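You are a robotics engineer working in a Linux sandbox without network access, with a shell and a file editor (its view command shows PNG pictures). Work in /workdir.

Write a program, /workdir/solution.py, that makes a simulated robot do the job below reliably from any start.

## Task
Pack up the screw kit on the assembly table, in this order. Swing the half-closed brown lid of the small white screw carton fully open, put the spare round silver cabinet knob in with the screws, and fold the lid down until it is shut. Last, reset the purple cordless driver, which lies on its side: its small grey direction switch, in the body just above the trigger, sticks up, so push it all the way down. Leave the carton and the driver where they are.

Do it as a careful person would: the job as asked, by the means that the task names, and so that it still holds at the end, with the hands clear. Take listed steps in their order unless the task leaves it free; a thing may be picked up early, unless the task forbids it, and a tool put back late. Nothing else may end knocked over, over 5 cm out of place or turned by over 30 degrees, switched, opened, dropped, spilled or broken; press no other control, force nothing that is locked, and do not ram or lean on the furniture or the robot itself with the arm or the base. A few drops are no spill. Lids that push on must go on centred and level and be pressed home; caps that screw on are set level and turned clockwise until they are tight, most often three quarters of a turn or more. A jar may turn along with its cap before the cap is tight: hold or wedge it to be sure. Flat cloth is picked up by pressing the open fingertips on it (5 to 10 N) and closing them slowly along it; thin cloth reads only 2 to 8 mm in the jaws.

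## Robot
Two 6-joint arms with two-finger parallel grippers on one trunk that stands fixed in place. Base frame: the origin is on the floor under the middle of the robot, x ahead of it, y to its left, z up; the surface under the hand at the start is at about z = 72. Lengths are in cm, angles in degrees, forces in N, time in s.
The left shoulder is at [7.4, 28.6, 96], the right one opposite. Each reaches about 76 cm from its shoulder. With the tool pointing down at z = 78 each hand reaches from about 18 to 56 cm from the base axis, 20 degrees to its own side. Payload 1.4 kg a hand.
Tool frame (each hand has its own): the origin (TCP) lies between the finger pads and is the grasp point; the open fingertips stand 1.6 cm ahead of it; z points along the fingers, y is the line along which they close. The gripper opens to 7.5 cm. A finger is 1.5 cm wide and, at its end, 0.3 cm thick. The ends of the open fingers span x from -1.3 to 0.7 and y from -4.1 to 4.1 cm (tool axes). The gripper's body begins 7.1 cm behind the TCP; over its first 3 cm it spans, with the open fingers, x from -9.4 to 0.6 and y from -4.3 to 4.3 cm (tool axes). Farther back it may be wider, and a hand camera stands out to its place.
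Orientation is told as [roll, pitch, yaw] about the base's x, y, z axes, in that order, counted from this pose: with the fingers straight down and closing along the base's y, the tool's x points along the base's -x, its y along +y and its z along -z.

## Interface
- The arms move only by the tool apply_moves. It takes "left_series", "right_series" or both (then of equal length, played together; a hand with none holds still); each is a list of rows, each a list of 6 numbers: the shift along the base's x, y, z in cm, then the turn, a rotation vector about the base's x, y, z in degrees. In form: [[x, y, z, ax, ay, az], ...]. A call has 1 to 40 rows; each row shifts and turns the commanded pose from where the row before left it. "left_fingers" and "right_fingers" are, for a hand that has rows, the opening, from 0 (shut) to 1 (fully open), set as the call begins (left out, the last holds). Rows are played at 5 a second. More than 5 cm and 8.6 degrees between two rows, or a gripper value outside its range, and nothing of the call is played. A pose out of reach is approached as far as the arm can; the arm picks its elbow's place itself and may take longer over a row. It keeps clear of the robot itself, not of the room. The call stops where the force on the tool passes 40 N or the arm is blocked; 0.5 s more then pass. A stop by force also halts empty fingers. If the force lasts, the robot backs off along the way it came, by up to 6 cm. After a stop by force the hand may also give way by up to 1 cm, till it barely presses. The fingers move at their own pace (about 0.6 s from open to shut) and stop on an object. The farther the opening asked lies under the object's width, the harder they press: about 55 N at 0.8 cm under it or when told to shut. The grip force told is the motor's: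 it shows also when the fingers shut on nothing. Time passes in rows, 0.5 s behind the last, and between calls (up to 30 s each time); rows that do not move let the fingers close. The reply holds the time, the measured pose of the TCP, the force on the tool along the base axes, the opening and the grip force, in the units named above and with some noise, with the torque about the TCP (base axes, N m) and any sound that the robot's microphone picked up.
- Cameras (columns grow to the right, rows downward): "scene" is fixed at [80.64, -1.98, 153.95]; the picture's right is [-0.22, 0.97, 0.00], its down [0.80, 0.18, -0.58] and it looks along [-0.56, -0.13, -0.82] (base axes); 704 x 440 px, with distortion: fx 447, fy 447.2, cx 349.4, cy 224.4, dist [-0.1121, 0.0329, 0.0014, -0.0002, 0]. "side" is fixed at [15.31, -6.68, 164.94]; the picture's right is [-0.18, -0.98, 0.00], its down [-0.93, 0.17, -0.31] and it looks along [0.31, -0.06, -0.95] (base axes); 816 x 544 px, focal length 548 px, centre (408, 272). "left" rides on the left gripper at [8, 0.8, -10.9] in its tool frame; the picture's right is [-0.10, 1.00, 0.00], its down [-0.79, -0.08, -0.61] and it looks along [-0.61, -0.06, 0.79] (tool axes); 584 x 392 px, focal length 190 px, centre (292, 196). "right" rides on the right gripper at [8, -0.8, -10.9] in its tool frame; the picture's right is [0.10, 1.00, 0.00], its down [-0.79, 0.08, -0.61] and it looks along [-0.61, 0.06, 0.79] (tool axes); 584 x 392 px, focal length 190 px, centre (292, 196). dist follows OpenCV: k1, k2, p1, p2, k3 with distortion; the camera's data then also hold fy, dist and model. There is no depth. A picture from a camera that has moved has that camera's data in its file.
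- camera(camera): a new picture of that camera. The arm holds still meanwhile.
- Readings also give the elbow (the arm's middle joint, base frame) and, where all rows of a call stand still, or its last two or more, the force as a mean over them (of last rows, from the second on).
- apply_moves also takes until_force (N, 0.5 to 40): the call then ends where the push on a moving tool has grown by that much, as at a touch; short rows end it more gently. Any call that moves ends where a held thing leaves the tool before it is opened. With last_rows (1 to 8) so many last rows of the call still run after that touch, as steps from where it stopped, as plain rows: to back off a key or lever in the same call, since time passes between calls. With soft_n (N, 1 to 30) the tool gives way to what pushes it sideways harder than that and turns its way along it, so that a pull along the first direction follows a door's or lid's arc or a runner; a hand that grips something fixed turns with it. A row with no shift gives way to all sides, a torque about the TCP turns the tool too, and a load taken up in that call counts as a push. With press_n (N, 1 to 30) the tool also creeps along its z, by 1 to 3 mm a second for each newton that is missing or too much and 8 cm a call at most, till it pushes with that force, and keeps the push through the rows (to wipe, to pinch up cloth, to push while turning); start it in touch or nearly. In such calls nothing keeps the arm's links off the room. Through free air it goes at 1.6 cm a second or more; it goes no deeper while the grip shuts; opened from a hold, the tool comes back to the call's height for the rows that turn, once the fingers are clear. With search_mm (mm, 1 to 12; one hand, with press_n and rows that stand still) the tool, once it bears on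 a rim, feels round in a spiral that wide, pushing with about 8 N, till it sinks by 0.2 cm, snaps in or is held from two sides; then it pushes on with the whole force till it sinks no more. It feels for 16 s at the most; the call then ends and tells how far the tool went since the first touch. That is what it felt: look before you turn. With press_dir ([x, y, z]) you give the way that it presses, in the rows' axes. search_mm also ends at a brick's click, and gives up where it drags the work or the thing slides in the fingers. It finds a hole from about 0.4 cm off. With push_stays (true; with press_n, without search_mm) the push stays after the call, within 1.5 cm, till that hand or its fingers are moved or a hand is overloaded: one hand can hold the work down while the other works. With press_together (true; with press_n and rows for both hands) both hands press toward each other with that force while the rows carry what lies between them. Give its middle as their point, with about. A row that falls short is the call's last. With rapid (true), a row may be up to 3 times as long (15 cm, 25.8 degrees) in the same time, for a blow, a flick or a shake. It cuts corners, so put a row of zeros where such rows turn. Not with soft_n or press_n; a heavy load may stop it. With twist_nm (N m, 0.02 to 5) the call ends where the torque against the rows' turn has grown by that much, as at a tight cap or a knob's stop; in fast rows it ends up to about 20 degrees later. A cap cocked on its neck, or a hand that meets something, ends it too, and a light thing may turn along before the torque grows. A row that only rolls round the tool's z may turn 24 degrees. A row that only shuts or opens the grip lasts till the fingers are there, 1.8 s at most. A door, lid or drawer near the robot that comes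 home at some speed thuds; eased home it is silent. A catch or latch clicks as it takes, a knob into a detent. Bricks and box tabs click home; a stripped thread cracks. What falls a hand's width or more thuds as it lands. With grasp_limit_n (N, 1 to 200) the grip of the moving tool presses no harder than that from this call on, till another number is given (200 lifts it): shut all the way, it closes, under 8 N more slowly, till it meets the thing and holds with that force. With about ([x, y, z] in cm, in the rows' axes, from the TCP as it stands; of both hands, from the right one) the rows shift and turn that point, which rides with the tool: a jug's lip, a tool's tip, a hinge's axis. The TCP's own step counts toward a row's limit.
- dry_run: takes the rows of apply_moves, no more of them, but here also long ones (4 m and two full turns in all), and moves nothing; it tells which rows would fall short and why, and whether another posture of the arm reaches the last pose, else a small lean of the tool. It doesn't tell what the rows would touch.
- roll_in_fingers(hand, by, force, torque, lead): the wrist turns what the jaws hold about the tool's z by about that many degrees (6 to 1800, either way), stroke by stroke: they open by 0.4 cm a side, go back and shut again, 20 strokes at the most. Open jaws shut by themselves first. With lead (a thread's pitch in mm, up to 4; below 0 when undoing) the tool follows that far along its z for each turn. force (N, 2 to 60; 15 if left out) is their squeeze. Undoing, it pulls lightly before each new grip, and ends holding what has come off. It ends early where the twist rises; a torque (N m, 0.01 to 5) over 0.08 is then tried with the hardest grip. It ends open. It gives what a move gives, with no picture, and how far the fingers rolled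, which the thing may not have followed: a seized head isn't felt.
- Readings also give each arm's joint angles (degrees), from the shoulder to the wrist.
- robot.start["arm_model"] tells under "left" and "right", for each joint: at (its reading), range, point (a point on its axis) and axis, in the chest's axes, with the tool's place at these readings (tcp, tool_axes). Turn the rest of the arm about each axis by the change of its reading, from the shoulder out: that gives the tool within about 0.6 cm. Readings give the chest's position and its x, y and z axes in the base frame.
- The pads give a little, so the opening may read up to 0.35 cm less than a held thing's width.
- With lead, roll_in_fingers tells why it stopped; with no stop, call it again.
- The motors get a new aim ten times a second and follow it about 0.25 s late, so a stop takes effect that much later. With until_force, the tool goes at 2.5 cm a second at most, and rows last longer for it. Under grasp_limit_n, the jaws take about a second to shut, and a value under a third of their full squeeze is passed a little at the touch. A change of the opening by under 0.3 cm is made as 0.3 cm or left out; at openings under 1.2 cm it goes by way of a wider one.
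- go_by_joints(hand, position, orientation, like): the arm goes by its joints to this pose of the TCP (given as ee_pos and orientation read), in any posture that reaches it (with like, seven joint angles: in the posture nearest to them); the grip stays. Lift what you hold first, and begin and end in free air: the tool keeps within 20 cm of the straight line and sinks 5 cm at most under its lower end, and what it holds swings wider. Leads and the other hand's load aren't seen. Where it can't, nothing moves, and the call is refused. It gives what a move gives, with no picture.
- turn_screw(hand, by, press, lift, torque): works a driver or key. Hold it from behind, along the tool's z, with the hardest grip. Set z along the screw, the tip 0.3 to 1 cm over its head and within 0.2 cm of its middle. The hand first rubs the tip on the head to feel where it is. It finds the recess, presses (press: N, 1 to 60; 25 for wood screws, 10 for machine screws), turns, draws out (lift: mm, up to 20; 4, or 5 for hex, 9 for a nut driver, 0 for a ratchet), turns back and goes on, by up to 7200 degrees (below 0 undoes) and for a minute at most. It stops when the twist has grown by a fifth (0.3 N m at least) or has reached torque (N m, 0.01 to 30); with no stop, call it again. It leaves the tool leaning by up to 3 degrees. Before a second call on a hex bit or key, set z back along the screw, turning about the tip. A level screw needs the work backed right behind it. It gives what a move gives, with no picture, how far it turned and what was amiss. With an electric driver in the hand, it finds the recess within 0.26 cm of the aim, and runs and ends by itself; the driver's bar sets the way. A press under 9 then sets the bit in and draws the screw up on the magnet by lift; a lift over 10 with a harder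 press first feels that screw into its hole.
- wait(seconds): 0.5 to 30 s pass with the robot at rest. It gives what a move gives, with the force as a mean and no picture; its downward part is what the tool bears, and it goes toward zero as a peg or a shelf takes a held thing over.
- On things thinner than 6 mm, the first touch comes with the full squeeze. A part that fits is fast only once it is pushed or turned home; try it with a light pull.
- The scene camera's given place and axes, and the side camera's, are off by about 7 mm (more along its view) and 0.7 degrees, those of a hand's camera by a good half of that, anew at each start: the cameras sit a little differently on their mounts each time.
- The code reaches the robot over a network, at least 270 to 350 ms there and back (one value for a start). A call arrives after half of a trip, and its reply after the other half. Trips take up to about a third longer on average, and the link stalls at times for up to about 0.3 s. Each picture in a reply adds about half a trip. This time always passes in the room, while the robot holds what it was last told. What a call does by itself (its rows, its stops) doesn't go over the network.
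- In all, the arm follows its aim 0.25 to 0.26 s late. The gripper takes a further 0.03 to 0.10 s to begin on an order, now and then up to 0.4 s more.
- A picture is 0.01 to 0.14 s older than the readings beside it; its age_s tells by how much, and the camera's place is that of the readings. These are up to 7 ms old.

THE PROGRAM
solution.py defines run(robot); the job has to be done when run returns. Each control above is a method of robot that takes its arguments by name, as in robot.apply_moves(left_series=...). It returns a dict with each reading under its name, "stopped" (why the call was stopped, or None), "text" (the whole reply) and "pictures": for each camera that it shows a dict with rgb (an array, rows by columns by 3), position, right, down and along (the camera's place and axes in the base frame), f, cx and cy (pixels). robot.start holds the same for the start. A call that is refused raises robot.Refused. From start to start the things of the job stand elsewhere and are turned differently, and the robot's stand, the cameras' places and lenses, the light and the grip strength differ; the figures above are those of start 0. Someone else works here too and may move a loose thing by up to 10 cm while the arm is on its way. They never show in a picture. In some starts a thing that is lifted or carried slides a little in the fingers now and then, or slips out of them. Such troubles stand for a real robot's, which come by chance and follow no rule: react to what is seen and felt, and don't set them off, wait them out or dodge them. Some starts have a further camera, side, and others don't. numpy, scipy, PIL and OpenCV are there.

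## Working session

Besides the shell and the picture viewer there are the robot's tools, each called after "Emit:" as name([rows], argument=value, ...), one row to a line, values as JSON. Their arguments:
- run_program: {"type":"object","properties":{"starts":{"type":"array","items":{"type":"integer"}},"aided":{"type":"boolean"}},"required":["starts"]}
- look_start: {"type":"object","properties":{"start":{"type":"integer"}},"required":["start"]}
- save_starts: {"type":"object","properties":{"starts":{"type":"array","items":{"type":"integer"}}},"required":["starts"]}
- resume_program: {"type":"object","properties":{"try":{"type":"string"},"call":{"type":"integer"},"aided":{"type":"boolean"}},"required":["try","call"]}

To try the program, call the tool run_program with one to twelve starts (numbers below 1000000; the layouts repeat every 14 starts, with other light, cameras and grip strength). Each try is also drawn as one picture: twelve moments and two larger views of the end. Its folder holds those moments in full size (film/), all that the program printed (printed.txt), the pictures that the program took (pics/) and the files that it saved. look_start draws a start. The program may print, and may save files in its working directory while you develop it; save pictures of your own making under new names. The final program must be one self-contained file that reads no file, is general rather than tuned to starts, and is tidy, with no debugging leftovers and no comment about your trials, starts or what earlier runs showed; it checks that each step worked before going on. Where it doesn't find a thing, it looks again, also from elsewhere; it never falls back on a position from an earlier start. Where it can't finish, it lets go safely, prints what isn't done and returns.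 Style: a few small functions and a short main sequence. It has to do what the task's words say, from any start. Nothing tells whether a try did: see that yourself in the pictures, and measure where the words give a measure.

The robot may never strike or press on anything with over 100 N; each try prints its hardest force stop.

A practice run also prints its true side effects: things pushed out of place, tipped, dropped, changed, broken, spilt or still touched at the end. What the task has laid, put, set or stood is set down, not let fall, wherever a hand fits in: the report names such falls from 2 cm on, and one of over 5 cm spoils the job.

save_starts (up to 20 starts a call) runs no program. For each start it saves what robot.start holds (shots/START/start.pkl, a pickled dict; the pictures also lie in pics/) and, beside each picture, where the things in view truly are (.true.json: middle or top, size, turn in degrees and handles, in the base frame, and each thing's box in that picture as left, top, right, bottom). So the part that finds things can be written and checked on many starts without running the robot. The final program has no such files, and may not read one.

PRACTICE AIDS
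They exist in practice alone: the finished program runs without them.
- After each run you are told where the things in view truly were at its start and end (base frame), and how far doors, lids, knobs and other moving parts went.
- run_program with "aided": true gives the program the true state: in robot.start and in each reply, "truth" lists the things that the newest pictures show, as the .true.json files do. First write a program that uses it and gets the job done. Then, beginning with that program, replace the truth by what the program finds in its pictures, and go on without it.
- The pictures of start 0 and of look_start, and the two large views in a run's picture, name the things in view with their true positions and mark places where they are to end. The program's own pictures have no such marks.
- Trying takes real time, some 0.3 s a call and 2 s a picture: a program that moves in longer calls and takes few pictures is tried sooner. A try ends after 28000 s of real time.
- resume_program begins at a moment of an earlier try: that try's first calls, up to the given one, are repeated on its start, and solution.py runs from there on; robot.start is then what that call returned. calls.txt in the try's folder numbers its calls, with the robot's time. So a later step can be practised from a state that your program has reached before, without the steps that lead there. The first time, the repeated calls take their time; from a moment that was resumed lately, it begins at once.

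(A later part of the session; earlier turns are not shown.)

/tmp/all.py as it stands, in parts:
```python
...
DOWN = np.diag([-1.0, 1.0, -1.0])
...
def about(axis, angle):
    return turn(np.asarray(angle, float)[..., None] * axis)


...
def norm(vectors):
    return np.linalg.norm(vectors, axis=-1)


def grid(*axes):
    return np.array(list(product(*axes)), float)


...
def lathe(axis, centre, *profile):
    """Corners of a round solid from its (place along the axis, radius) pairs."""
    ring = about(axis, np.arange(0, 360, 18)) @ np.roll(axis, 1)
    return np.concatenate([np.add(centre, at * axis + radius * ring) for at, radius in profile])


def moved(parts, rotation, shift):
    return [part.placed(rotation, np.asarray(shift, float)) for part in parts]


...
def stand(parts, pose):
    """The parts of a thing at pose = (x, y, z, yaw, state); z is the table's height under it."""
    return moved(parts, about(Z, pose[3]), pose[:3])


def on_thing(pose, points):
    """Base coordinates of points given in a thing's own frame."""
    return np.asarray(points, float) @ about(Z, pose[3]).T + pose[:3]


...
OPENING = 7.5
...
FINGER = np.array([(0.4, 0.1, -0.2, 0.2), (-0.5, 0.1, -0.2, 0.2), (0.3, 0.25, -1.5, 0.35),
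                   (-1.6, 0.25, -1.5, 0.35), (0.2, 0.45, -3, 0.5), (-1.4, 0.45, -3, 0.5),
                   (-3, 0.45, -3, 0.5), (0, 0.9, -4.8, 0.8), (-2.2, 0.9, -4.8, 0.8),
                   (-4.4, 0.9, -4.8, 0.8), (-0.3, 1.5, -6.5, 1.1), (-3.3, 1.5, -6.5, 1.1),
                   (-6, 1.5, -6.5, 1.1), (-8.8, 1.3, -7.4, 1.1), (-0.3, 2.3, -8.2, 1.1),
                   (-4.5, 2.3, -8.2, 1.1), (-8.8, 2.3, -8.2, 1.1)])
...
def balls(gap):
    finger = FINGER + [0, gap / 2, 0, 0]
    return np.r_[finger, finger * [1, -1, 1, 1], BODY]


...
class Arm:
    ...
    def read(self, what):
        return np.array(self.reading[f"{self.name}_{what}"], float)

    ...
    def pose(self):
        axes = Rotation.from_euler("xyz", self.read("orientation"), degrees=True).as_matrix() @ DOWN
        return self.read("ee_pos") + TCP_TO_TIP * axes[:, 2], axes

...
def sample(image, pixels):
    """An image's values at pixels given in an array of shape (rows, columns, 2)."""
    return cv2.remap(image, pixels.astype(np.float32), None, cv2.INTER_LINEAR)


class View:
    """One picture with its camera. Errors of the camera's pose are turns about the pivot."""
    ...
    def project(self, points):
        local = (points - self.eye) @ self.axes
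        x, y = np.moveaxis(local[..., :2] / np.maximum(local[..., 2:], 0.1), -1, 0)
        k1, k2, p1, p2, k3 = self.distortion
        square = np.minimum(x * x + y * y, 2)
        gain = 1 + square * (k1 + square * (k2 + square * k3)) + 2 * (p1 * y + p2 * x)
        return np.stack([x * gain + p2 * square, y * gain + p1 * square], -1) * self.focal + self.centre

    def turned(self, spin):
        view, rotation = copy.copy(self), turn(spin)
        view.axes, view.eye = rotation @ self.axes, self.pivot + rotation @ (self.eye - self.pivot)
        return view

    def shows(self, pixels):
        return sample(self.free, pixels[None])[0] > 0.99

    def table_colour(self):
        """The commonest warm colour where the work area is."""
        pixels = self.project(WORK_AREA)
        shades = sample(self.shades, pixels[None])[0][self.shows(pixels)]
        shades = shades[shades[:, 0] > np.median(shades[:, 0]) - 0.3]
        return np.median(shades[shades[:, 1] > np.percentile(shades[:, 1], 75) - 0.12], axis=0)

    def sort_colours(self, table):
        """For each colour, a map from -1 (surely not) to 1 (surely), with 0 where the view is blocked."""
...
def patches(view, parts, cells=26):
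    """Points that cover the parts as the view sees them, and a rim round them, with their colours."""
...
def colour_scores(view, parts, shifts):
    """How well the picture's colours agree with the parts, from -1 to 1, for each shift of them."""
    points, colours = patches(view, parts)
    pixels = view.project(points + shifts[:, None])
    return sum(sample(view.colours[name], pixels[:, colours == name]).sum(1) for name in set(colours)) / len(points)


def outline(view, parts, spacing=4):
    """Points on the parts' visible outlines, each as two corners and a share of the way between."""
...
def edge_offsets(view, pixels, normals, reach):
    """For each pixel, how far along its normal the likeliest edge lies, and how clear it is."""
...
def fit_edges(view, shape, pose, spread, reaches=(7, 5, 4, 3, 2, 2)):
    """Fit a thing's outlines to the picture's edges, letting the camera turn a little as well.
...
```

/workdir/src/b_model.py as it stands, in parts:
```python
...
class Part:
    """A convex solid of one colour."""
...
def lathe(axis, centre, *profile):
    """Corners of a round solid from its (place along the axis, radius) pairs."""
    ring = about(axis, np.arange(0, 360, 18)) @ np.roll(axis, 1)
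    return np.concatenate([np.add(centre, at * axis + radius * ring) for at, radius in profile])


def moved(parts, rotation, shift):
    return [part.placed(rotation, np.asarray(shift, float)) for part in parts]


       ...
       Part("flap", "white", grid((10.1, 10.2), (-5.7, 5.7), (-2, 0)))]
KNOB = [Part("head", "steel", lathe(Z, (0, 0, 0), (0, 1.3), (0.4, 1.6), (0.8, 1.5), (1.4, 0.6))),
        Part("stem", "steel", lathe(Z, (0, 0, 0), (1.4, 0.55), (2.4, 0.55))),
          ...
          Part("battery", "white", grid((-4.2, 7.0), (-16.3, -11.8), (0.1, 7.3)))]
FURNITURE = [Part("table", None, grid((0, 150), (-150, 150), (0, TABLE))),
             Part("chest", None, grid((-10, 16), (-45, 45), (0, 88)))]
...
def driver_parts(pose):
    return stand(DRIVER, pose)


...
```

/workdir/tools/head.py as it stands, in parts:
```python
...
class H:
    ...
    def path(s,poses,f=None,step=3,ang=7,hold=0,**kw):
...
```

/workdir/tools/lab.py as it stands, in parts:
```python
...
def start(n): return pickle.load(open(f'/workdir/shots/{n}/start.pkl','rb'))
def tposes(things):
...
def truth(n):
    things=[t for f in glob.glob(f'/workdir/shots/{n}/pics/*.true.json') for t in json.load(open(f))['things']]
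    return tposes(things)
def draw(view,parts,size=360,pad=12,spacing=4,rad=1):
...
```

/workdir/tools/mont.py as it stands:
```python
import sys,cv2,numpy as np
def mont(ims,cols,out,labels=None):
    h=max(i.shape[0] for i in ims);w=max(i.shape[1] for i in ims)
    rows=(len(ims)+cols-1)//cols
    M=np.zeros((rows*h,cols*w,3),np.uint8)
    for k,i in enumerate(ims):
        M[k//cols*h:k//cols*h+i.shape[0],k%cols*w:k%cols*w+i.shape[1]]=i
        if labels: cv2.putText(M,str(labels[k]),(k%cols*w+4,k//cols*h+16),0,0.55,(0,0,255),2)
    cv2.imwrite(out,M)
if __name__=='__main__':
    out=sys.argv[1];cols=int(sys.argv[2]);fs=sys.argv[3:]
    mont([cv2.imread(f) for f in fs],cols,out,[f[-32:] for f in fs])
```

View /workdir/view/a.png

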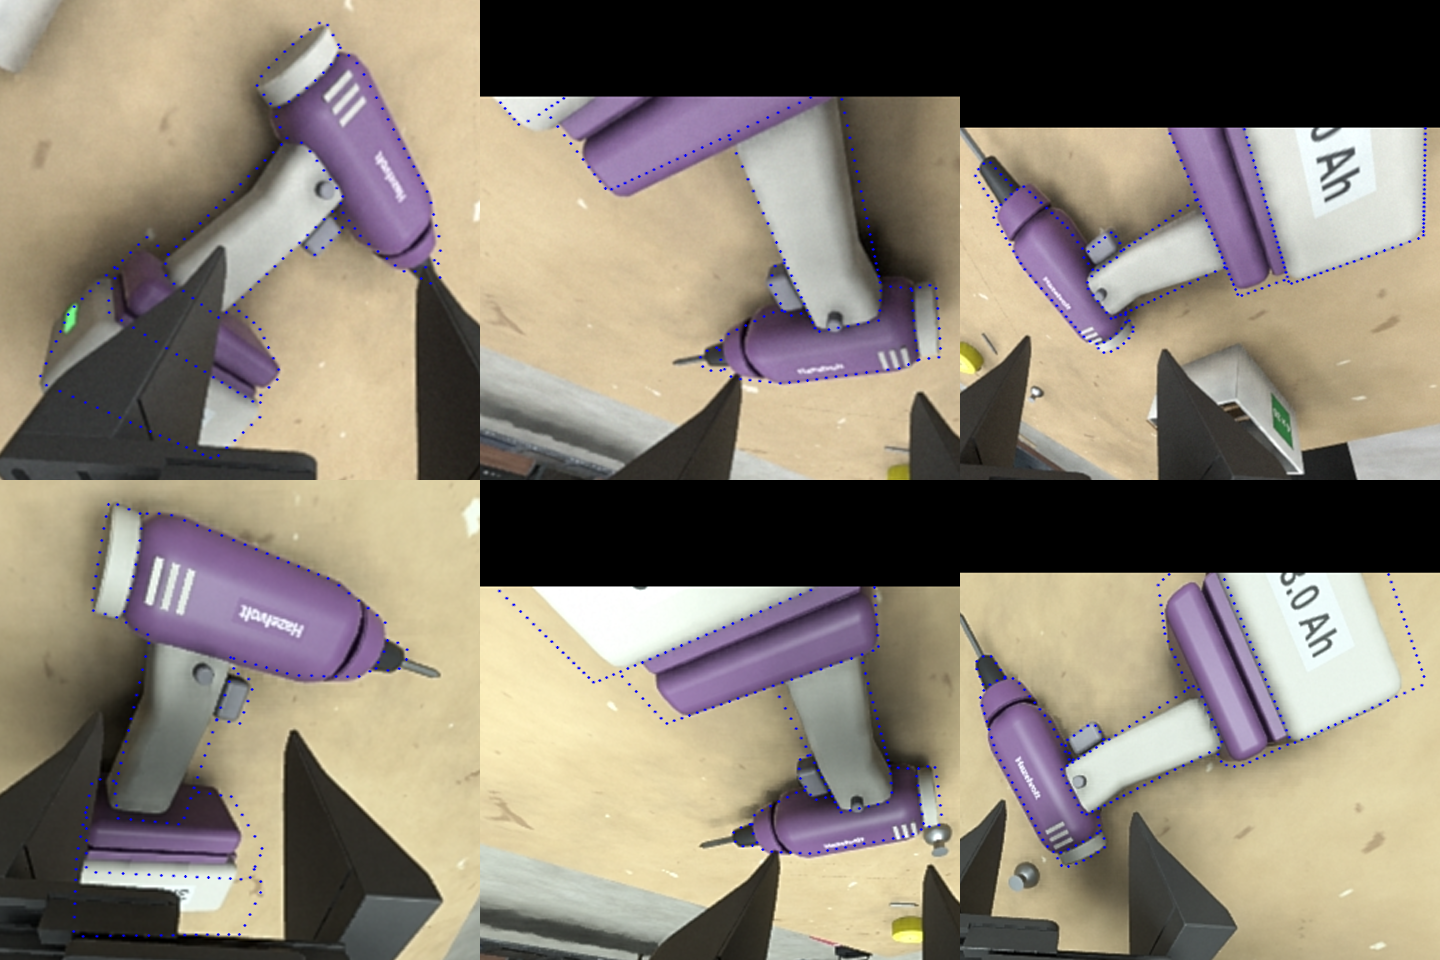

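```bash
cd /workdir; cat > src/e_eyes.py <<'E'
class HandCamera:
    """The camera on a hand. The open fingertips in its pictures tell how it really sits."""

    def __init__(self, arm):
        self.arm, self.brightest, self.shift = arm, 0, np.zeros(3)

    def calibrate(self, view, tip, axes, gap):
        self.brightest = np.maximum(self.brightest, view.shades[..., 0])
        apexes = tip + grid([0.7], (-gap / 2 - 0.12, gap / 2 + 0.12), [0]) @ axes.T
        seen = []
        for column, row in view.project(apexes).astype(int):
            window = self.brightest[row - 20:row + 25, column - 20:column + 21]
            finger, ground = np.percentile(window, [3, 70])
            blobs = ndimage.label(window < np.log((np.exp(finger) + np.exp(ground)) / 2))[0]
            rows, columns = np.nonzero(blobs == np.argmax(np.bincount(blobs[-1], weights=blobs[-1] > 0)))
            if ground - finger < 0.7 or rows.min() == 0:
                return
            seen.append([column - 20 + columns[rows <= rows.min() + 1].mean(), row - 20 + rows.min() - 0.5])
        fit = least_squares(lambda shift: np.r_[(view.project(apexes - axes @ shift) - seen).ravel(), shift / 0.4],
                            np.zeros(3))
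        self.fit = fit
        if fit.cost < 15:
            self.shift = fit.x

    def view(self, picture):
        view, (tip, axes), gap = View(picture), self.arm.pose, self.arm.gap
        if gap > OPENING - 0.2:
            self.calibrate(view, tip, axes, gap)
        view.eye = view.eye + axes @ self.shift
        view.pivot, view.wobble = tip, 3.0
        hand = balls(gap)
        for piece in np.split(hand[:2 * len(FINGER) + 9], [len(FINGER), 2 * len(FINGER)]):
            rim = piece[:, None, :3] + (piece[:, None, 3:] + 0.2) * np.r_[np.eye(3), -np.eye(3)]
            pixels = view.project(tip + rim.reshape(-1, 3) @ axes.T)
            cv2.fillConvexPoly(view.free, cv2.convexHull(pixels.astype(np.int32)), 0)
        return view


E
cat >> tools/lab.py <<'E'
class FakeArm:
    pass
def views(path,tags=None):
    """yield (entry, view, camera name) for a log"""
    L=pickle.load(open(path,'rb'));s=L[0];cams={}
    for h in ('left','right'):
        a=FakeArm();ax=Rotation.from_euler("xyz",s[h+'_orientation'],degrees=True).as_matrix()@DOWN
        a.pose=(np.array(s[h+'_ee_pos'])+1.6*ax[:,2],ax);a.gap=s[h+'_finger_gap'];cams[h]=HandCamera(a);cams[h].view(s['pictures'][h])
    ref={}
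    for e in L[1:]:
        (name,pic),=e['pictures'].items()
        if name in cams:
            if 'pose' not in e: continue
            a=cams[name].arm;a.pose=e['pose'];a.gap=e['gap'];v=cams[name].view(pic);v.cam=cams[name]
        else:
            if tags and e.get('tag') not in tags: continue
            v=View(pic)
        if tags and e.get('tag') not in tags: continue
        v.sort_colours(v.table_colour())
        yield e,v,name
E
python3 - <<'E'
import sys;sys.path.insert(0,'/workdir/tools')
from lab import *
ims=[]
for n in range(20):
    s=start(n);o=[]
    for h in ('left','right'):
        a=FakeArm();ax=Rotation.from_euler("xyz",s[h+'_orientation'],degrees=True).as_matrix()@DOWN
        a.pose=(np.array(s[h+'_ee_pos'])+1.6*ax[:,2],ax);a.gap=s[h+'_finger_gap'];c=HandCamera(a);v=c.view(s['pictures'][h])
        o.append(f"{c.shift} {c.fit.cost:.1f} {c.fit.fun[:4]}" if hasattr(c,'fit') else 'none')
        if n in (2,9):
            im=v.rgb[...,::-1].copy();cs=cv2.findContours((v.free<.5).astype(np.uint8),cv2.RETR_LIST,cv2.CHAIN_APPROX_NONE)[0];cv2.drawContours(im,cs,-1,(0,0,255),1);ims.append(im[130:,80:500])
    print(n,*o,sep=' | ')
mont(ims,2,'view/a.png')
for n in (3,8):
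    print([(nm[0],tuple(v.cam.shift.round(2).tolist())) for e,v,nm in views(f'runs/007_start{n}/log.pkl',('survey','driver','knob','carton'))][::3])
E
```

```text
0 | none | [ 0.43 -0.2   0.29] 1.0 [-0.01 -0.32 -0.06  0.08]
1 | [ 0.11 -0.47 -0.43] 4.4 [-0.37  1.81  0.13 -1.65] | [0.02 0.22 0.25] 0.4 [ 0.21  0.16 -0.12 -0.23]
2 | none | [ 0.22 -0.16  0.27] 0.5 [ 0.04  0.17 -0.1  -0.35]
3 | [-0.36  0.31  0.22] 1.0 [ 0.38 -0.02 -0.21  0.08] | [-0.43 -0.18  0.83] 3.9 [ 0.59  0.77 -0.71 -0.88]
4 | [0. 0. 0.] 88.8 [-0.08  9.55 -0.06 -8.95] | none
5 | [-0.08 -0.02  0.22] 0.4 [ 0.23  0.34 -0.23 -0.37] | none
6 | [-0.45 -0.01  0.57] 2.0 [ 0.61  0.09 -0.57 -0.08] | [-0.24  0.21  0.92] 3.5 [ 0.74 -0.09 -0.68 -0.07]
7 | [0. 0. 0.] 31.3 [ 1.27  5.24 -1.17 -5.06] | [ 0.08  0.16 -0.4 ] 0.8 [-0.33  0.3   0.42 -0.22]
8 | [-0.07  0.26  0.44] 0.9 [ 0.4  -0.08 -0.27 -0.03] | [ 0.19  0.41 -0.42] 1.5 [-0.34  0.31  0.56 -0.25]
9 | [0.19 0.26 0.56] 1.4 [ 0.35 -0.31 -0.23  0.06] | [-0.06 -0.02  0.86] 3.0 [ 0.55  0.43 -0.58 -0.67]
10 | [-0.35  0.14  0.17] 0.6 [ 0.31  0.05 -0.22  0.02] | [ 0.03  0.08 -0.01] 0.1 [ 0.03 -0.33  0.01  0.33]
11 | [ 0.58  0.4  -0.21] 2.2 [-0.46 -0.56  0.61  0.37] | [-0.42  0.17  0.21] 1.0 [ 0.32  0.47 -0.27 -0.38]
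12 | [ 0.09 -0.24  0.08] 0.2 [-0.04 -0.12 -0.08  0.07] | [ 0.33 -0.32  0.26] 1.0 [-0.08  0.26 -0.06 -0.48]
13 | [0.23 0.08 0.42] 0.9 [ 0.2  -0.36 -0.16  0.15] | [ 0.37 -0.08 -0.14] 0.7 [-0.33  0.23  0.31 -0.34]
14 | [-0.06  0.04  0.18] 0.1 [ 0.16 -0.11 -0.14  0.07] | [ 0.31 -0.29  0.28] 0.9 [-0.04  0.21 -0.08 -0.43]
15 | [0.33 0.01 0.34] 1.2 [ 0.15  0.58 -0.16 -0.78] | [-0.59  0.07  0.43] 2.0 [ 0.54 -0.12 -0.56  0.22]
16 | [-0.37 -0.13  0.49] 1.5 [ 0.49  0.06 -0.52 -0.06] | [ 0.27 -0.01  0.27] 0.6 [ 0.1  -0.36 -0.1   0.19]
17 | [ 0.23 -0.12  0.21] 0.5 [ 0.06  0.28 -0.12 -0.41] | [-0.61  0.33  0.39] 2.4 [ 0.54  0.47 -0.43 -0.36]
18 | [-0.18  0.09 -0.38] 0.8 [-0.17  0.53  0.21 -0.34] | none
19 | [ 0.04 -0.34 -0.3 ] 1.3 [-0.26  0.87  0.09 -0.76] | [0. 0. 0.] 77.6 [ 0.05 -8.38  0.    8.94]
[('l', (-0.42, 0.35, 0.22)), ('r', (-0.49, -0.24, 0.78)), ('r', (-0.48, -0.13, 0.77)), ('l', (-0.19, 0.28, 0.19)), ('l', (-0.35, 0.2, 0.22)), ('r', (-0.46, -0.18, 0.8))]
[('l', (-0.03, 0.22, 0.48)), ('r', (0.2, 0.46, -0.48)), ('r', (0.11, 0.31, -0.44)), ('r', (0.3, 0.35, -0.44)), ('r', (0.1, 0.24, -0.48)), ('r', (0.15, 0.38, -0.5))]
```

View /workdir/view/a.png

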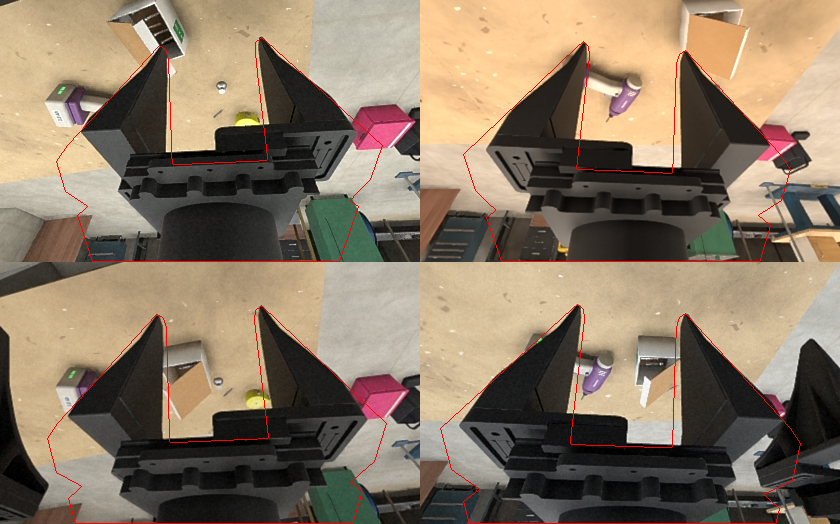

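```bash
cd /workdir; python3 - <<'E'
import re
s=open('src/e_eyes.py').read()
a=s.index("        hand = balls(gap)\n");b=s.index("        return view\n")
s=s[:a]+'''        for finger in np.split(balls(gap)[:2 * len(FINGER)], 2):
            rim = finger[:, None, :3] + (finger[:, None, 3:] + 0.35) * np.r_[np.eye(3), -np.eye(3)]
            pixels = view.project(tip + rim.reshape(-1, 3) @ axes.T)
            cv2.fillConvexPoly(view.free, cv2.convexHull(pixels.astype(np.int32)), 0)
        view.free[int(view.project(tip + axes @ [0.7, 0, -5.5])[1]):] = 0
'''+s[b:]
s=s.replace("def calibrate(self, view, tip, axes, gap):","def calibrate(self, view, tip, axes):").replace("self.calibrate(view, tip, axes, gap)","self.calibrate(view, tip, axes)").replace("(-gap / 2 - 0.12, gap / 2 + 0.12)","(-3.9, 3.9)")
open('src/e_eyes.py','w').write(s)
E
cat > tools/bundle.py <<'E'
import sys;sys.path.insert(0,'/workdir/tools')
from lab import *
class LP(Part):
    def __init__(s,n,c,k,full):
        s.name,s.colour,s.corners=n,c,np.asarray(k,float)
        s.planes=ConvexHull(s.corners).equations if full else np.zeros((1,4))
def bundle(model,P0,S0,data,reaches,base):
    """model(P,full)->parts in own frame; data list of dict(view,pose,sig(6))"""
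    names=list(P0);p=np.array([P0[k] for k in names],float);p0=p.copy();S=np.array([S0.get(k,.5) for k in names])
    M=lambda p,full=False:model(dict(zip(names,p)),full)
    cor=lambda p:np.concatenate([q.corners for q in M(p)])
    for reach in reaches:
        parts=M(p,True);C=cor(p);dC=[(cor(p+.01*u)-C)*100 for u in np.eye(len(p))]
        H=np.diag(1/S**2);g=(p0-p)/S**2;keep=[];sup=[]
        for d in data:
            x=d['x'];vv=lambda x:d['view'].turned(x[3:]);pp=lambda x:d['pose']+np.r_[x[:3],0,0]
            a,b,s=outline(vv(x),stand(parts,pp(x)),3)
            if len(s)<12:keep.append(None);continue
            px=lambda C,x,ah=0:vv(x).project(on_thing(pp(x),C[a]+(s+ah)*(C[b]-C[a])))
            h=px(C,x);n=(px(C,x,.01)-h)[:,::-1]*[1,-1];n/=norm(n)[:,None]+1e-12
            o,st=edge_offsets(d['view'],h,n,reach)
            Jx=np.array([((px(C,x+.01*u)-h)*n).sum(1)*100 for u in np.eye(6)]).T
            Jp=np.array([((px(C+.01*k,x)-h)*n).sum(1)*100 for k in dC]).T
            w=st/(1+(2.5*o/reach)**2)/1.5**2
            A=Jx.T*w@Jx+np.diag(1/d['sig']**2);B=Jx.T*w@Jp;gx=Jx.T*w@o-x/d['sig']**2
            H+=Jp.T*w@Jp-B.T@np.linalg.solve(A,B);g+=Jp.T*w@o-B.T@np.linalg.solve(A,gx);keep.append((A,B,gx))
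            d['sup']=np.mean(np.minimum(2*st,1)*(abs(o)<1));sup.append(d['sup'])
        dp=np.linalg.solve(H,g);p+=dp
        for d,k in zip(data,keep):
            if k:d['x']=d['x']+np.linalg.solve(k[0],k[2]-k[1]@dp)
    print('support',np.mean(sup).round(3))
    return dict(zip(names,p.round(2).tolist())),dict(zip(names,np.sqrt(np.diag(np.linalg.inv(H))).round(2).tolist()))
def block(xs,ys,zs,bevel):
    inner=[np.add(b,(bevel,-bevel)) for b in (xs,ys,zs)]
    return np.r_[grid(xs,inner[1],inner[2]),grid(inner[0],ys,inner[2]),grid(inner[0],inner[1],zs)]
def section(y,xs,half,bevel):
    return np.r_[grid(xs,[y],(bevel-half,half-bevel)),grid(np.add(xs,(bevel,-bevel)),[y],(-half,half))]
E
cat > /tmp/drv.py <<'E'
import sys;sys.path.insert(0,'/workdir/tools')
from bundle import *
P0=dict(my=3.65,x1=-4.8,r1=2.2,x2=-3.5,R=2.7,x3=5.5,x4=7.2,r4=2.1,x0=-6.1,rc=2.3,x5=7.5,r5=1.9,x6=9.8,r6=1.7,r7=1.1,x8=12.3,r8=.8,
 na=-2.9,nb=1.25,ny=-2.5,nh=1.7,nv=.5,ga=-2.3,gb=1.2,gc=-3.2,gd=.5,gh=1.65,
 ta=1.2,tb=2.9,tc=-2.4,td=.1,th=.85,fa=-4,fb=6,fc=-10.9,fd=-9.2,fh=3.1,fv=.5,ra=-3.8,rb=6.5,rh=3.,ba=-4.3,bb=6.9,bc=-16.3,bd=-11.8,bh=3.6,bv=.5,pr=.47,ph=2.5)
S0=dict(ba=.1,bb=.1,bh=.05,ph=.1)
def model(P,full):
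    globals().update(P);L=lambda *a:LP(*a,full);c=(0,my,0)
    parts=[L('motor','purple',lathe(X,c,(x1,r1),(x2,R),(x3,R),(x4,r4))),L('cap','white',lathe(X,c,(x0,rc),(x1,rc))),
      L('collar','purple',lathe(X,c,(x5,r5),(x6,r6))),L('chuck','dark',lathe(X,c,(x6,r7),(x8,r8))),
      L('neck','white',np.r_[section(1.6,(na,nb),nh,nv),section(ny,(ga,gb),gh,nv)]),
      L('handle','white',np.r_[section(ny,(ga,gb),gh,nv),section(fd,(gc,gd),gh,nv)]),
      L('trigger','steel',block((ta,tb),(tc,td),(-th,th),.2)),
      L('foot','purple',block((fa,fb),(fc,fd),(-fh,fh),fv)),L('rail','purple',grid((ra,rb),(bd,fc),(-rh,rh))),
      L('battery','white',block((ba,bb),(bc,bd),(-bh,bh),bv)),L('peg','steel',lathe(Z,(0,0,0),(1.6,pr),(ph,pr)))]
    return moved(parts,about(X,-2.4),[0,0,3.1])
data=[]
def add(v,D,sig):
    sh=grid(np.arange(-4,4,.4),np.arange(-4,4,.4),[0]);shape=lambda p:stand(model(P0,True),p)
    sc=colour_scores(v,shape(D),sh)
    if sc.max()>.25:data.append(dict(view=v,pose=D,x=np.r_[sh[sc.argmax()],0,0,0],sig=np.array(sig,float)))
D=np.array([62.2,-16,72,-18,.8])
for n in (3,8):
    for e,v,nm in views(f'runs/007_start{n}/log.pkl',('driver',)):add(v,D,[1,1,.6,3,3,3])
nh_=len(data)
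for n in (0,2,3,4,5,8,9,10,11,12):
    for cam in ('scene','side'):
        v=View(start(n)['pictures'][cam]);v.sort_colours(v.table_colour());add(v,D,[1,1,1,.7,.7,.7])
print(nh_,len(data))
bundle(model,P0,{k:.001 for k in P0},data,(8,7,6,5,4),None)
P,sd=bundle(model,P0,S0,data,(6,6,5,5,4,4,4,3,3,3,3,2,2,2,2),None)
print(P);print({k:v for k,v in sd.items() if v>.1})
for d in data[:nh_]:print(d['x'],round(d['sup'],2))
print(np.mean([d['x'] for d in data[nh_:]],0))
mont([draw(d['view'].turned(d['x'][3:]),stand(model(P,True),d['pose']+np.r_[d['x'][:3],0,0]),480,spacing=5,rad=.7) for d in data[:nh_][1::2][:6]],3,'view/a.png')
E
time python3 /tmp/drv.py
```

```text
14 33
support 0.567
support 0.865
{'my': 3.39, 'x1': -4.41, 'r1': 2.26, 'x2': -3.05, 'R': 2.88, 'x3': 6.44, 'x4': 7.65, 'r4': 2.33, 'x0': -5.56, 'rc': 2.24, 'x5': 8.02, 'r5': 2.4, 'x6': 9.92, 'r6': 1.95, 'r7': 1.19, 'x8': 12.9, 'r8': 0.8, 'na': -2.64, 'nb': 1.61, 'ny': -2.52, 'nh': 1.53, 'nv': 0.27, 'ga': -1.94, 'gb': 1.68, 'gc': -2.86, 'gd': 0.86, 'gh': 1.41, 'ta': 1.44, 'tb': 3.57, 'tc': -2.69, 'td': -0.31, 'th': 0.82, 'fa': -3.94, 'fb': 6.05, 'fc': -11.24, 'fd': -9.4, 'fh': 3.01, 'fv': 0.4, 'ra': -3.66, 'rb': 5.59, 'rh': 3.0, 'ba': -4.32, 'bb': 6.68, 'bc': -16.47, 'bd': -12.02, 'bh': 3.58, 'bv': 0.5, 'pr': 0.43, 'ph': 2.42}
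{'nh': 0.13}
[ 0.26  0.12 -0.14 -1.44 -4.04  0.93] 0.84
[-0.06  0.   -0.51 -1.46 -3.79  0.54] 0.84
[ 0.18 -0.26 -0.36 -1.21 -5.04  0.29] 0.87
[ 0.07 -0.4  -0.48 -0.98 -5.31  0.36] 0.85
[ 0.43 -0.65 -0.43  1.29 -4.79  0.88] 0.85
[ 0.18 -1.1  -0.44 -1.48 -6.15  0.36] 0.72
[ 0.29 -0.69 -0.65 -0.68 -5.73  0.93] 0.9
[ 0.15 -0.18 -0.38 -1.44 -0.6   1.59] 0.88
[ 0.36 -0.27 -0.27 -1.41 -0.73  1.52] 0.87
[ 0.19 -0.09 -0.39 -1.17 -0.72  1.54] 0.83
[-0.05 -0.34 -0.08 -2.29 -2.32  1.5 ] 0.87
[ 0.02 -0.23 -0.33 -1.75 -1.71  1.35] 0.82
[ 0.13 -0.43 -0.53 -1.71 -1.8   1.66] 0.84
[ 0.21 -0.37 -0.5  -1.8  -1.68  1.5 ] 0.83
[-0.18  0.06  0.14 -0.04 -0.04  0.03]
real	0m13.305s
user	0m20.220s
sys	0m0.842s
```

View /workdir/view/a.png

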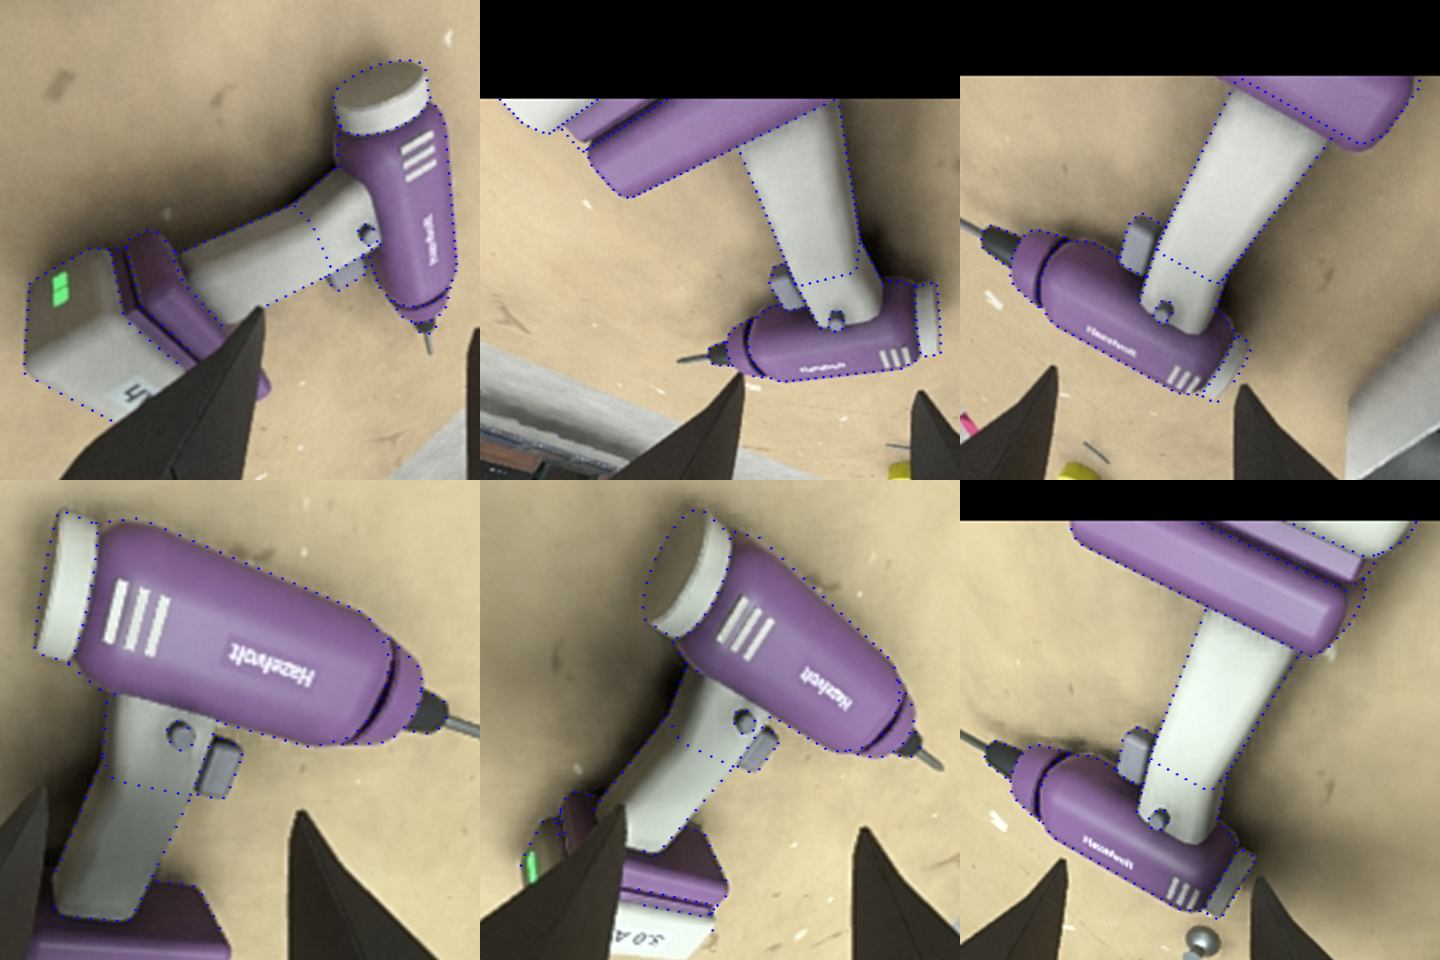

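```bash
cd /workdir; cat > /tmp/knb.py <<'E'
import sys;sys.path.insert(0,'/workdir/tools')
from bundle import *
P0=dict(r0=.9,za=.2,ra=1.4,z1=.6,R=1.6,z2=1.1,r2=1.3,z3=1.5,rs=.55,z4=2.4,rf=.9,zt=2.7)
S0=dict(R=.02,zt=.03,za=.01,z2=.01)
def model(P,full):
    globals().update(P);L=lambda *a:LP(*a,full);c=(0,0,0)
    return [L('head','steel',lathe(Z,c,(0,r0),(za,ra),(z1,R),(z2,r2),(z3,rs))),L('stem','steel',lathe(Z,c,(z3,rs),(z4,rs))),L('flange','steel',lathe(Z,c,(z4,rf),(zt,rf)))]
data=[]
def add(v,D,sig):
    sh=grid(np.arange(-3,3,.15),np.arange(-3,3,.15),[0]);shape=lambda p:stand(model(P0,True),p)
    sc=colour_scores(v,shape(D),sh);print(sc.max().round(2),end=' ')
    if sc.max()>.25:data.append(dict(view=v,pose=D,x=np.r_[sh[sc.argmax()],0,0,0],sig=np.array(sig,float)))
for n in (3,8):
    for e,v,nm in views(f'runs/007_start{n}/log.pkl',('knob','driver')):
        K=tposes(e['truth']).get('knob')
        if K is not None and norm(K[:3]-v.eye)<28:add(v,K,[1,1,.6,3,3,3])
for i,(e,v,nm) in enumerate(views('runs/006_start0/log.pkl')):
    K=tposes(e['truth']).get('knob')
    if 'pose' in e and K is not None and K[2]<72.1 and norm(K[:3]-v.eye)<25 and e['gap']>3:add(v,K,[1,1,.6,3,3,3])
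print(len(data))
bundle(model,P0,{k:.001 for k in P0},data,(4,4,3),None)
P,sd=bundle(model,P0,S0,data,(3,3,3,3,2,2,2,2),None)
print(P);print(sd)
for d in data:print(d['x'],round(d['sup'],2))
mont([draw(d['view'].turned(d['x'][3:]),stand(model(P,True),d['pose']+np.r_[d['x'][:3],0,0]),240,spacing=3,rad=.7,pad=6) for d in data[:12]],6,'view/a.png')
E
python3 /tmp/knb.py
```

```text
0.76 0.76 0.63 0.8 0.06 0.06 0.06 0.71 0.13 0.72 0.76 0.7 0.5 9
support 0.659
support 0.805
{'r0': 0.9, 'za': 0.2, 'ra': 1.41, 'z1': 0.52, 'R': 1.56, 'z2': 1.1, 'r2': 1.3, 'z3': 1.93, 'rs': 0.88, 'z4': 2.74, 'rf': 0.92, 'zt': 2.7}
{'r0': 0.5, 'za': 0.01, 'ra': 0.05, 'z1': 0.1, 'R': 0.02, 'z2': 0.01, 'r2': 0.5, 'z3': 0.07, 'rs': 0.02, 'z4': 0.07, 'rf': 0.02, 'zt': 0.03}
[-0.01 -0.06 -0.08 -1.41  0.27 -0.05] 0.85
[ 0.21 -0.03 -0.38  1.03  0.33 -0.02] 0.86
[ 0.13 -0.13 -0.19 -0.38 -0.43  0.12] 0.8
[ 0.36 -0.11 -0.49 -2.04  0.61  0.01] 0.86
[ 0.13 -0.08 -0.31  0.33  0.96  0.05] 0.87
[-0.26  0.06 -0.61 -6.41 -1.94 -0.  ] 0.64
[-0.1   0.08 -0.66 -5.66 -1.16 -0.01] 0.74
[-0.02 -0.4  -0.1   2.43 -2.22 -0.09] 0.9
[-0.23 -0.57 -0.27  2.46 -2.16 -0.1 ] 0.72
```

View /workdir/view/a.png

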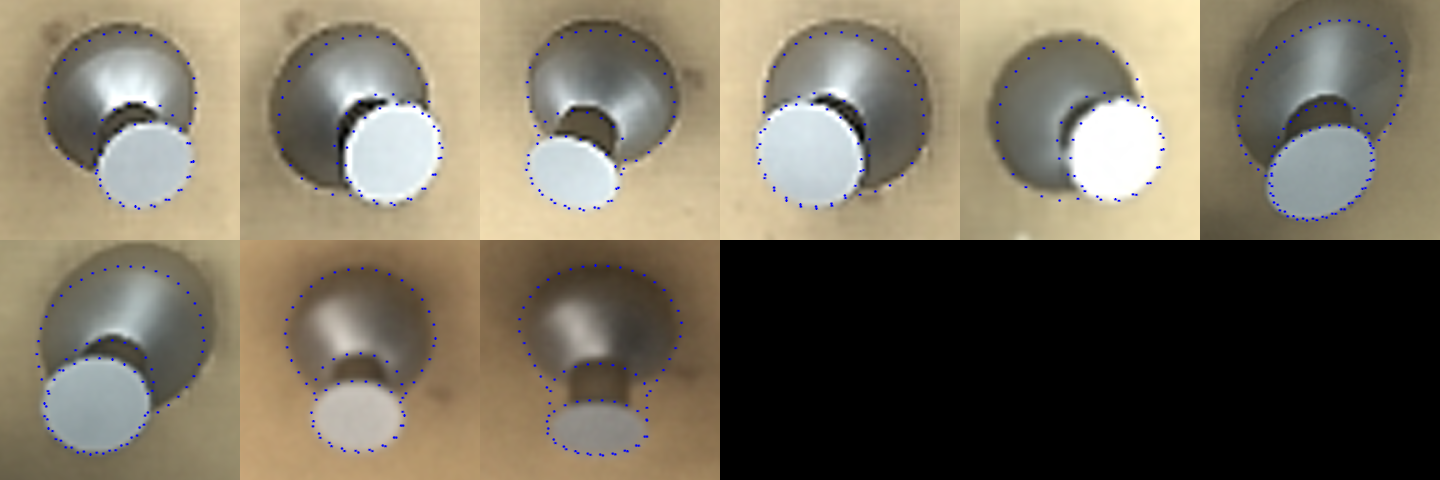

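```bash
cd /workdir; sed -i 's/^P0=.*/P0=dict(r0=1.,za=.15,ra=1.45,z1=.4,R=1.6,z2=.85,r2=1.45,z3=1.6,rs=.56,z4=2.55,rf=.92,zt=2.7)/; s/^S0=.*/S0=dict(R=.005,zt=.01,za=.01,z2=.01,rs=.01,z4=.05,r0=.01,ra=.05,z3=.1)/; s/(4,4,3),None/(5,5,4,3),None/' /tmp/knb.py; python3 /tmp/knb.py
```

```text
0.8 0.78 0.65 0.77 0.06 0.06 0.06 0.7 0.13 0.7 0.73 0.7 0.54 9
support 0.731
support 0.786
{'r0': 1.0, 'za': 0.15, 'ra': 1.48, 'z1': 0.3, 'R': 1.6, 'z2': 0.85, 'r2': 1.4, 'z3': 1.48, 'rs': 0.57, 'z4': 2.63, 'rf': 0.89, 'zt': 2.7}
{'r0': 0.01, 'za': 0.01, 'ra': 0.04, 'z1': 0.06, 'R': 0.0, 'z2': 0.01, 'r2': 0.04, 'z3': 0.05, 'rs': 0.01, 'z4': 0.04, 'rf': 0.02, 'zt': 0.01}
[ 0.02  0.01  0.06 -1.43  0.32  0.07] 0.87
[ 0.21  0.06 -0.45  2.35  0.64  0.  ] 0.72
[ 0.14 -0.15 -0.15 -0.52 -0.4  -0.01] 0.75
[ 0.23 -0.24  0.01 -0.14  0.17  0.1 ] 0.89
[ 0.17 -0.15 -0.11 -0.82 -0.34  0.08] 0.87
[-0.13 -0.14 -0.15 -0.64 -1.94  0.08] 0.77
[-0.17  0.15 -0.8  -6.77 -0.6   0.3 ] 0.56
[ 0.01 -0.39 -0.21  1.57 -1.19  0.11] 0.81
[-0.1  -0.47 -0.3   2.55 -1.83  0.02] 0.83
```

```bash
cd /workdir; python3 - <<'E'
s=open('src/b_model.py').read()
a=s.index("KNOB = [");b=s.index("FURNITURE = ")
s=s[:a]+'''KNOB = [Part("head", "steel", lathe(Z, 0, (0, 1.0), (0.15, 1.48), (0.35, 1.6), (0.85, 1.4), (1.5, 0.57))),
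        Part("stem", "steel", lathe(Z, 0, (1.5, 0.57), (2.6, 0.57))),
        Part("flange", "steel", lathe(Z, 0, (2.6, 0.9), (2.7, 0.9)))]
# The driver's origin is the switch's middle; its x runs along the bit and its y toward the motor.
DRIVER = [Part("motor", "purple", lathe(X, 3.39 * Y, (-4.41, 2.26), (-3.05, 2.88), (6.44, 2.88), (7.65, 2.33))),
          Part("cap", "white", lathe(X, 3.39 * Y, (-5.56, 2.24), (-4.41, 2.24))),
          Part("collar", "purple", lathe(X, 3.39 * Y, (8.02, 2.4), (9.92, 1.95))),
          Part("chuck", "dark", lathe(X, 3.39 * Y, (9.92, 1.19), (12.9, 0.8))),
          Part("neck", "white", np.r_[section(1.6, -2.64, 1.61, 1.55), section(-2.52, -1.94, 1.68, 1.45)]),
          Part("handle", "white", np.r_[section(-2.52, -1.94, 1.68, 1.45), section(-9.4, -2.86, 0.86, 1.4)]),
          Part("trigger", "steel", block((1.44, 3.57), (-2.69, -0.31), (-0.82, 0.82), 0.2)),
          Part("foot", "purple", block((-3.94, 6.05), (-11.24, -9.4), (-3, 3), 0.4)),
          Part("rail", "purple", grid((-3.66, 5.59), (-12.02, -11.24), (-3, 3))),
          Part("battery", "white", block((-4.32, 6.68), (-16.47, -12.02), (-3.6, 3.6), 0.5))]
SWITCH = [Part("switch", "steel", lathe(Z, 0, (0, 0.44), (1.62, 0.44)))]
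SWITCH_TRAVEL = 0.8
'''+s[b:]
s=s.replace('''def moved(parts''','''def block(xs, ys, zs, bevel):
    """Corners of a box with bevelled edges."""
    x, y, z = np.add([xs, ys, zs], [bevel, -bevel])
    return np.r_[grid(xs, y, z), grid(x, ys, z), grid(x, y, zs)]


def section(y, left, right, half, bevel=0.27):
    """Corners of a bevelled cross-section at some y."""
    return np.r_[grid((left, right), [y], (bevel - half, half - bevel)),
                 grid((left + bevel, right - bevel), [y], (-half, half))]


def moved(parts''')
s=s.replace('''    return stand(DRIVER, pose)
''','''    """The driver's state is how far its switch sticks up."""
    return stand(moved(DRIVER + moved(SWITCH, np.eye(3), pose[4] * Z), about(X, -2.4), 3.1 * Z), pose)
''')
s=s.replace("np.add(centre, at * axis + radius * ring)","centre + at * axis + radius * ring")
open('src/b_model.py','w').write(s)
E
cat > /tmp/col.py <<'E'
import sys;sys.path.insert(0,'/workdir/tools')
from lab import *
from collections import defaultdict
SH=dict(carton=carton_parts,driver=driver_parts,knob=knob_parts)
st=defaultdict(list)
def do(v,T,kind):
    tc=v.table_colour()
    for k,P in T.items():
        P=np.nan_to_num(P,nan=.8 if k=='driver' else 40)
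        if k=='knob' and P[2]>72.1:continue
        sh=grid(np.arange(-3.5,3.5,.3),np.arange(-3.5,3.5,.3),[0]);sc=colour_scores(v,SH[k](P),sh)
        if sc.max()<.25:continue
        p,v2,sup=fit_edges(v,SH[k],P+np.r_[sh[sc.argmax()],0,0],[1,1,.6,2,.1],(7,5,4,3,2,2) if k!='knob' else (3,2,2))
        if sup<.7:continue
        parts=SH[k](p)
        for q in parts:q.colour=k[0]+'.'+q.name
        pts,cols=patches(v2,parts,40);px=v2.project(pts);ok=v2.shows(px)
        s=sample(cv2.GaussianBlur(v.shades,(0,0),.8),px[None])[0]-tc
        for c in set(cols):st[c if c!='table' else k[0]+'.table',kind].append(s[ok&(cols==c)])
for n in range(20):
    for cam in ('scene','side'):
        v=View(start(n)['pictures'][cam]);v.sort_colours(v.table_colour());do(v,truth(n),'F')
for f in ('007_start3','007_start8','006_start0'):
    for e,v,nm in views(f'runs/{f}/log.pkl'):
        if nm in('left','right'):do(v,tposes(e['truth']),'H')
for k in sorted(st):
    if k[0][2:] in('collar','rail','chuck','stem','trigger','neck','cap'):continue
    s=np.concatenate(st[k]);q=np.percentile(s,[5,20,50,80,95],axis=0).T
    print(f'{k[0]:10}',k[1],len(st[k]),*q)
E
python3 /tmp/col.py
```

```text
c.flap     F 40 [-0.25  0.12  0.23  0.31  0.36] [-0.34 -0.32 -0.31 -0.24 -0.12] [0.03 0.03 0.04 0.04 0.05]
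c.flap     H 23 [-0.53 -0.02  0.2   0.28  0.32] [-0.34 -0.3  -0.29 -0.21 -0.03] [0.03 0.03 0.04 0.05 0.08]
c.floor    F 38 [-1.55 -1.28 -1.01 -0.71 -0.35] [-0.21 -0.06  0.13  0.24  0.36] [-0.02  0.    0.02  0.03  0.04]
c.floor    H 20 [-1.58 -1.25 -0.85 -0.52 -0.16] [-0.31 -0.2   0.07  0.2   0.25] [-0.01  0.01  0.02  0.04  0.05]
c.lid      F 40 [-0.25 -0.2  -0.15 -0.11 -0.08] [0.11 0.18 0.21 0.22 0.23] [-0.02 -0.01 -0.01 -0.    0.01]
c.lid      H 24 [-0.73 -0.42 -0.23 -0.12 -0.06] [0.09 0.19 0.21 0.22 0.24] [-0.02 -0.01 -0.01  0.    0.01]
c.table    F 40 [-0.77 -0.41 -0.23 -0.09  0.02] [-0.25 -0.03  0.    0.02  0.06] [-0.01 -0.01  0.    0.01  0.03]
c.table    H 24 [-0.77 -0.52 -0.18  0.01  0.09] [-0.15 -0.03 -0.    0.01  0.05] [-0.01 -0.    0.    0.01  0.03]
c.wall     F 40 [-0.86 -0.5  -0.12  0.09  0.2 ] [-0.31 -0.28 -0.24 -0.17 -0.08] [-0.1   0.02  0.03  0.04  0.04]
c.wall     H 24 [-0.96 -0.65 -0.33 -0.05  0.14] [-0.32 -0.29 -0.25 -0.17 -0.05] [0.01 0.02 0.03 0.04 0.04]
d.battery  F 27 [-1.01 -0.26  0.2   0.26  0.3 ] [-0.36 -0.33 -0.29 -0.25 -0.13] [0.02 0.03 0.03 0.05 0.13]
d.battery  H 26 [-0.73 -0.53  0.14  0.24  0.29] [-0.34 -0.3  -0.28 -0.13 -0.05] [-0.02  0.01  0.03  0.04  0.05]
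d.foot     F 27 [-1.04 -0.81 -0.4  -0.19 -0.1 ] [-0.42 -0.41 -0.4  -0.25 -0.14] [0.14 0.25 0.3  0.35 0.37]
d.foot     H 26 [-1.28 -1.04 -0.51 -0.21 -0.03] [-0.42 -0.41 -0.39 -0.21 -0.12] [0.17 0.24 0.3  0.34 0.38]
d.handle   F 27 [-0.64 -0.19  0.19  0.25  0.28] [-0.31 -0.3  -0.29 -0.24 -0.14] [0.02 0.03 0.03 0.04 0.05]
d.handle   H 26 [-0.81 -0.55 -0.14  0.14  0.25] [-0.29 -0.29 -0.28 -0.16 -0.07] [0.01 0.02 0.03 0.04 0.04]
d.motor    F 27 [-0.72 -0.48 -0.27 -0.14  0.01] [-0.42 -0.41 -0.4  -0.35 -0.22] [0.16 0.25 0.32 0.37 0.39]
d.motor    H 26 [-0.92 -0.52 -0.28 -0.14  0.07] [-0.42 -0.41 -0.4  -0.34 -0.23] [0.11 0.24 0.31 0.36 0.39]
d.switch   F 26 [-0.65 -0.43 -0.14  0.01  0.06] [-0.37 -0.35 -0.33 -0.32 -0.3 ] [0.05 0.05 0.06 0.07 0.07]
d.switch   H 26 [-0.97 -0.63 -0.37 -0.11 -0.03] [-0.37 -0.36 -0.33 -0.3  -0.27] [0.03 0.04 0.06 0.08 0.1 ]
d.table    F 27 [-1.02 -0.53 -0.21 -0.05  0.03] [-0.18 -0.05 -0.01  0.01  0.02] [-0.01 -0.    0.    0.02  0.08]
d.table    H 26 [-1.25 -0.62 -0.14  0.01  0.08] [-0.12 -0.02 -0.    0.01  0.04] [-0.01 -0.    0.    0.01  0.06]
k.flange   F 37 [-0.16  0.04  0.23  0.35  0.44] [-0.4  -0.38 -0.35 -0.29 -0.22] [0.03 0.04 0.05 0.05 0.06]
k.flange   H 19 [-0.29 -0.13  0.03  0.14  0.22] [-0.39 -0.38 -0.33 -0.24 -0.17] [0.03 0.03 0.04 0.05 0.05]
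k.head     F 37 [-0.68 -0.57 -0.43 -0.22  0.03] [-0.35 -0.3  -0.18 -0.06 -0.01] [0.   0.01 0.03 0.04 0.05]
k.head     H 19 [-0.82 -0.68 -0.48 -0.21  0.05] [-0.35 -0.31 -0.19 -0.07 -0.01] [-0.    0.01  0.03  0.04  0.05]
k.table    F 37 [-0.41 -0.28 -0.16 -0.05  0.06] [-0.15 -0.07 -0.03 -0.02  0.  ] [-0.    0.    0.01  0.01  0.02]
k.table    H 19 [-0.63 -0.44 -0.19 -0.03  0.05] [-0.14 -0.08 -0.03 -0.    0.03] [-0.    0.    0.01  0.01  0.02]
```

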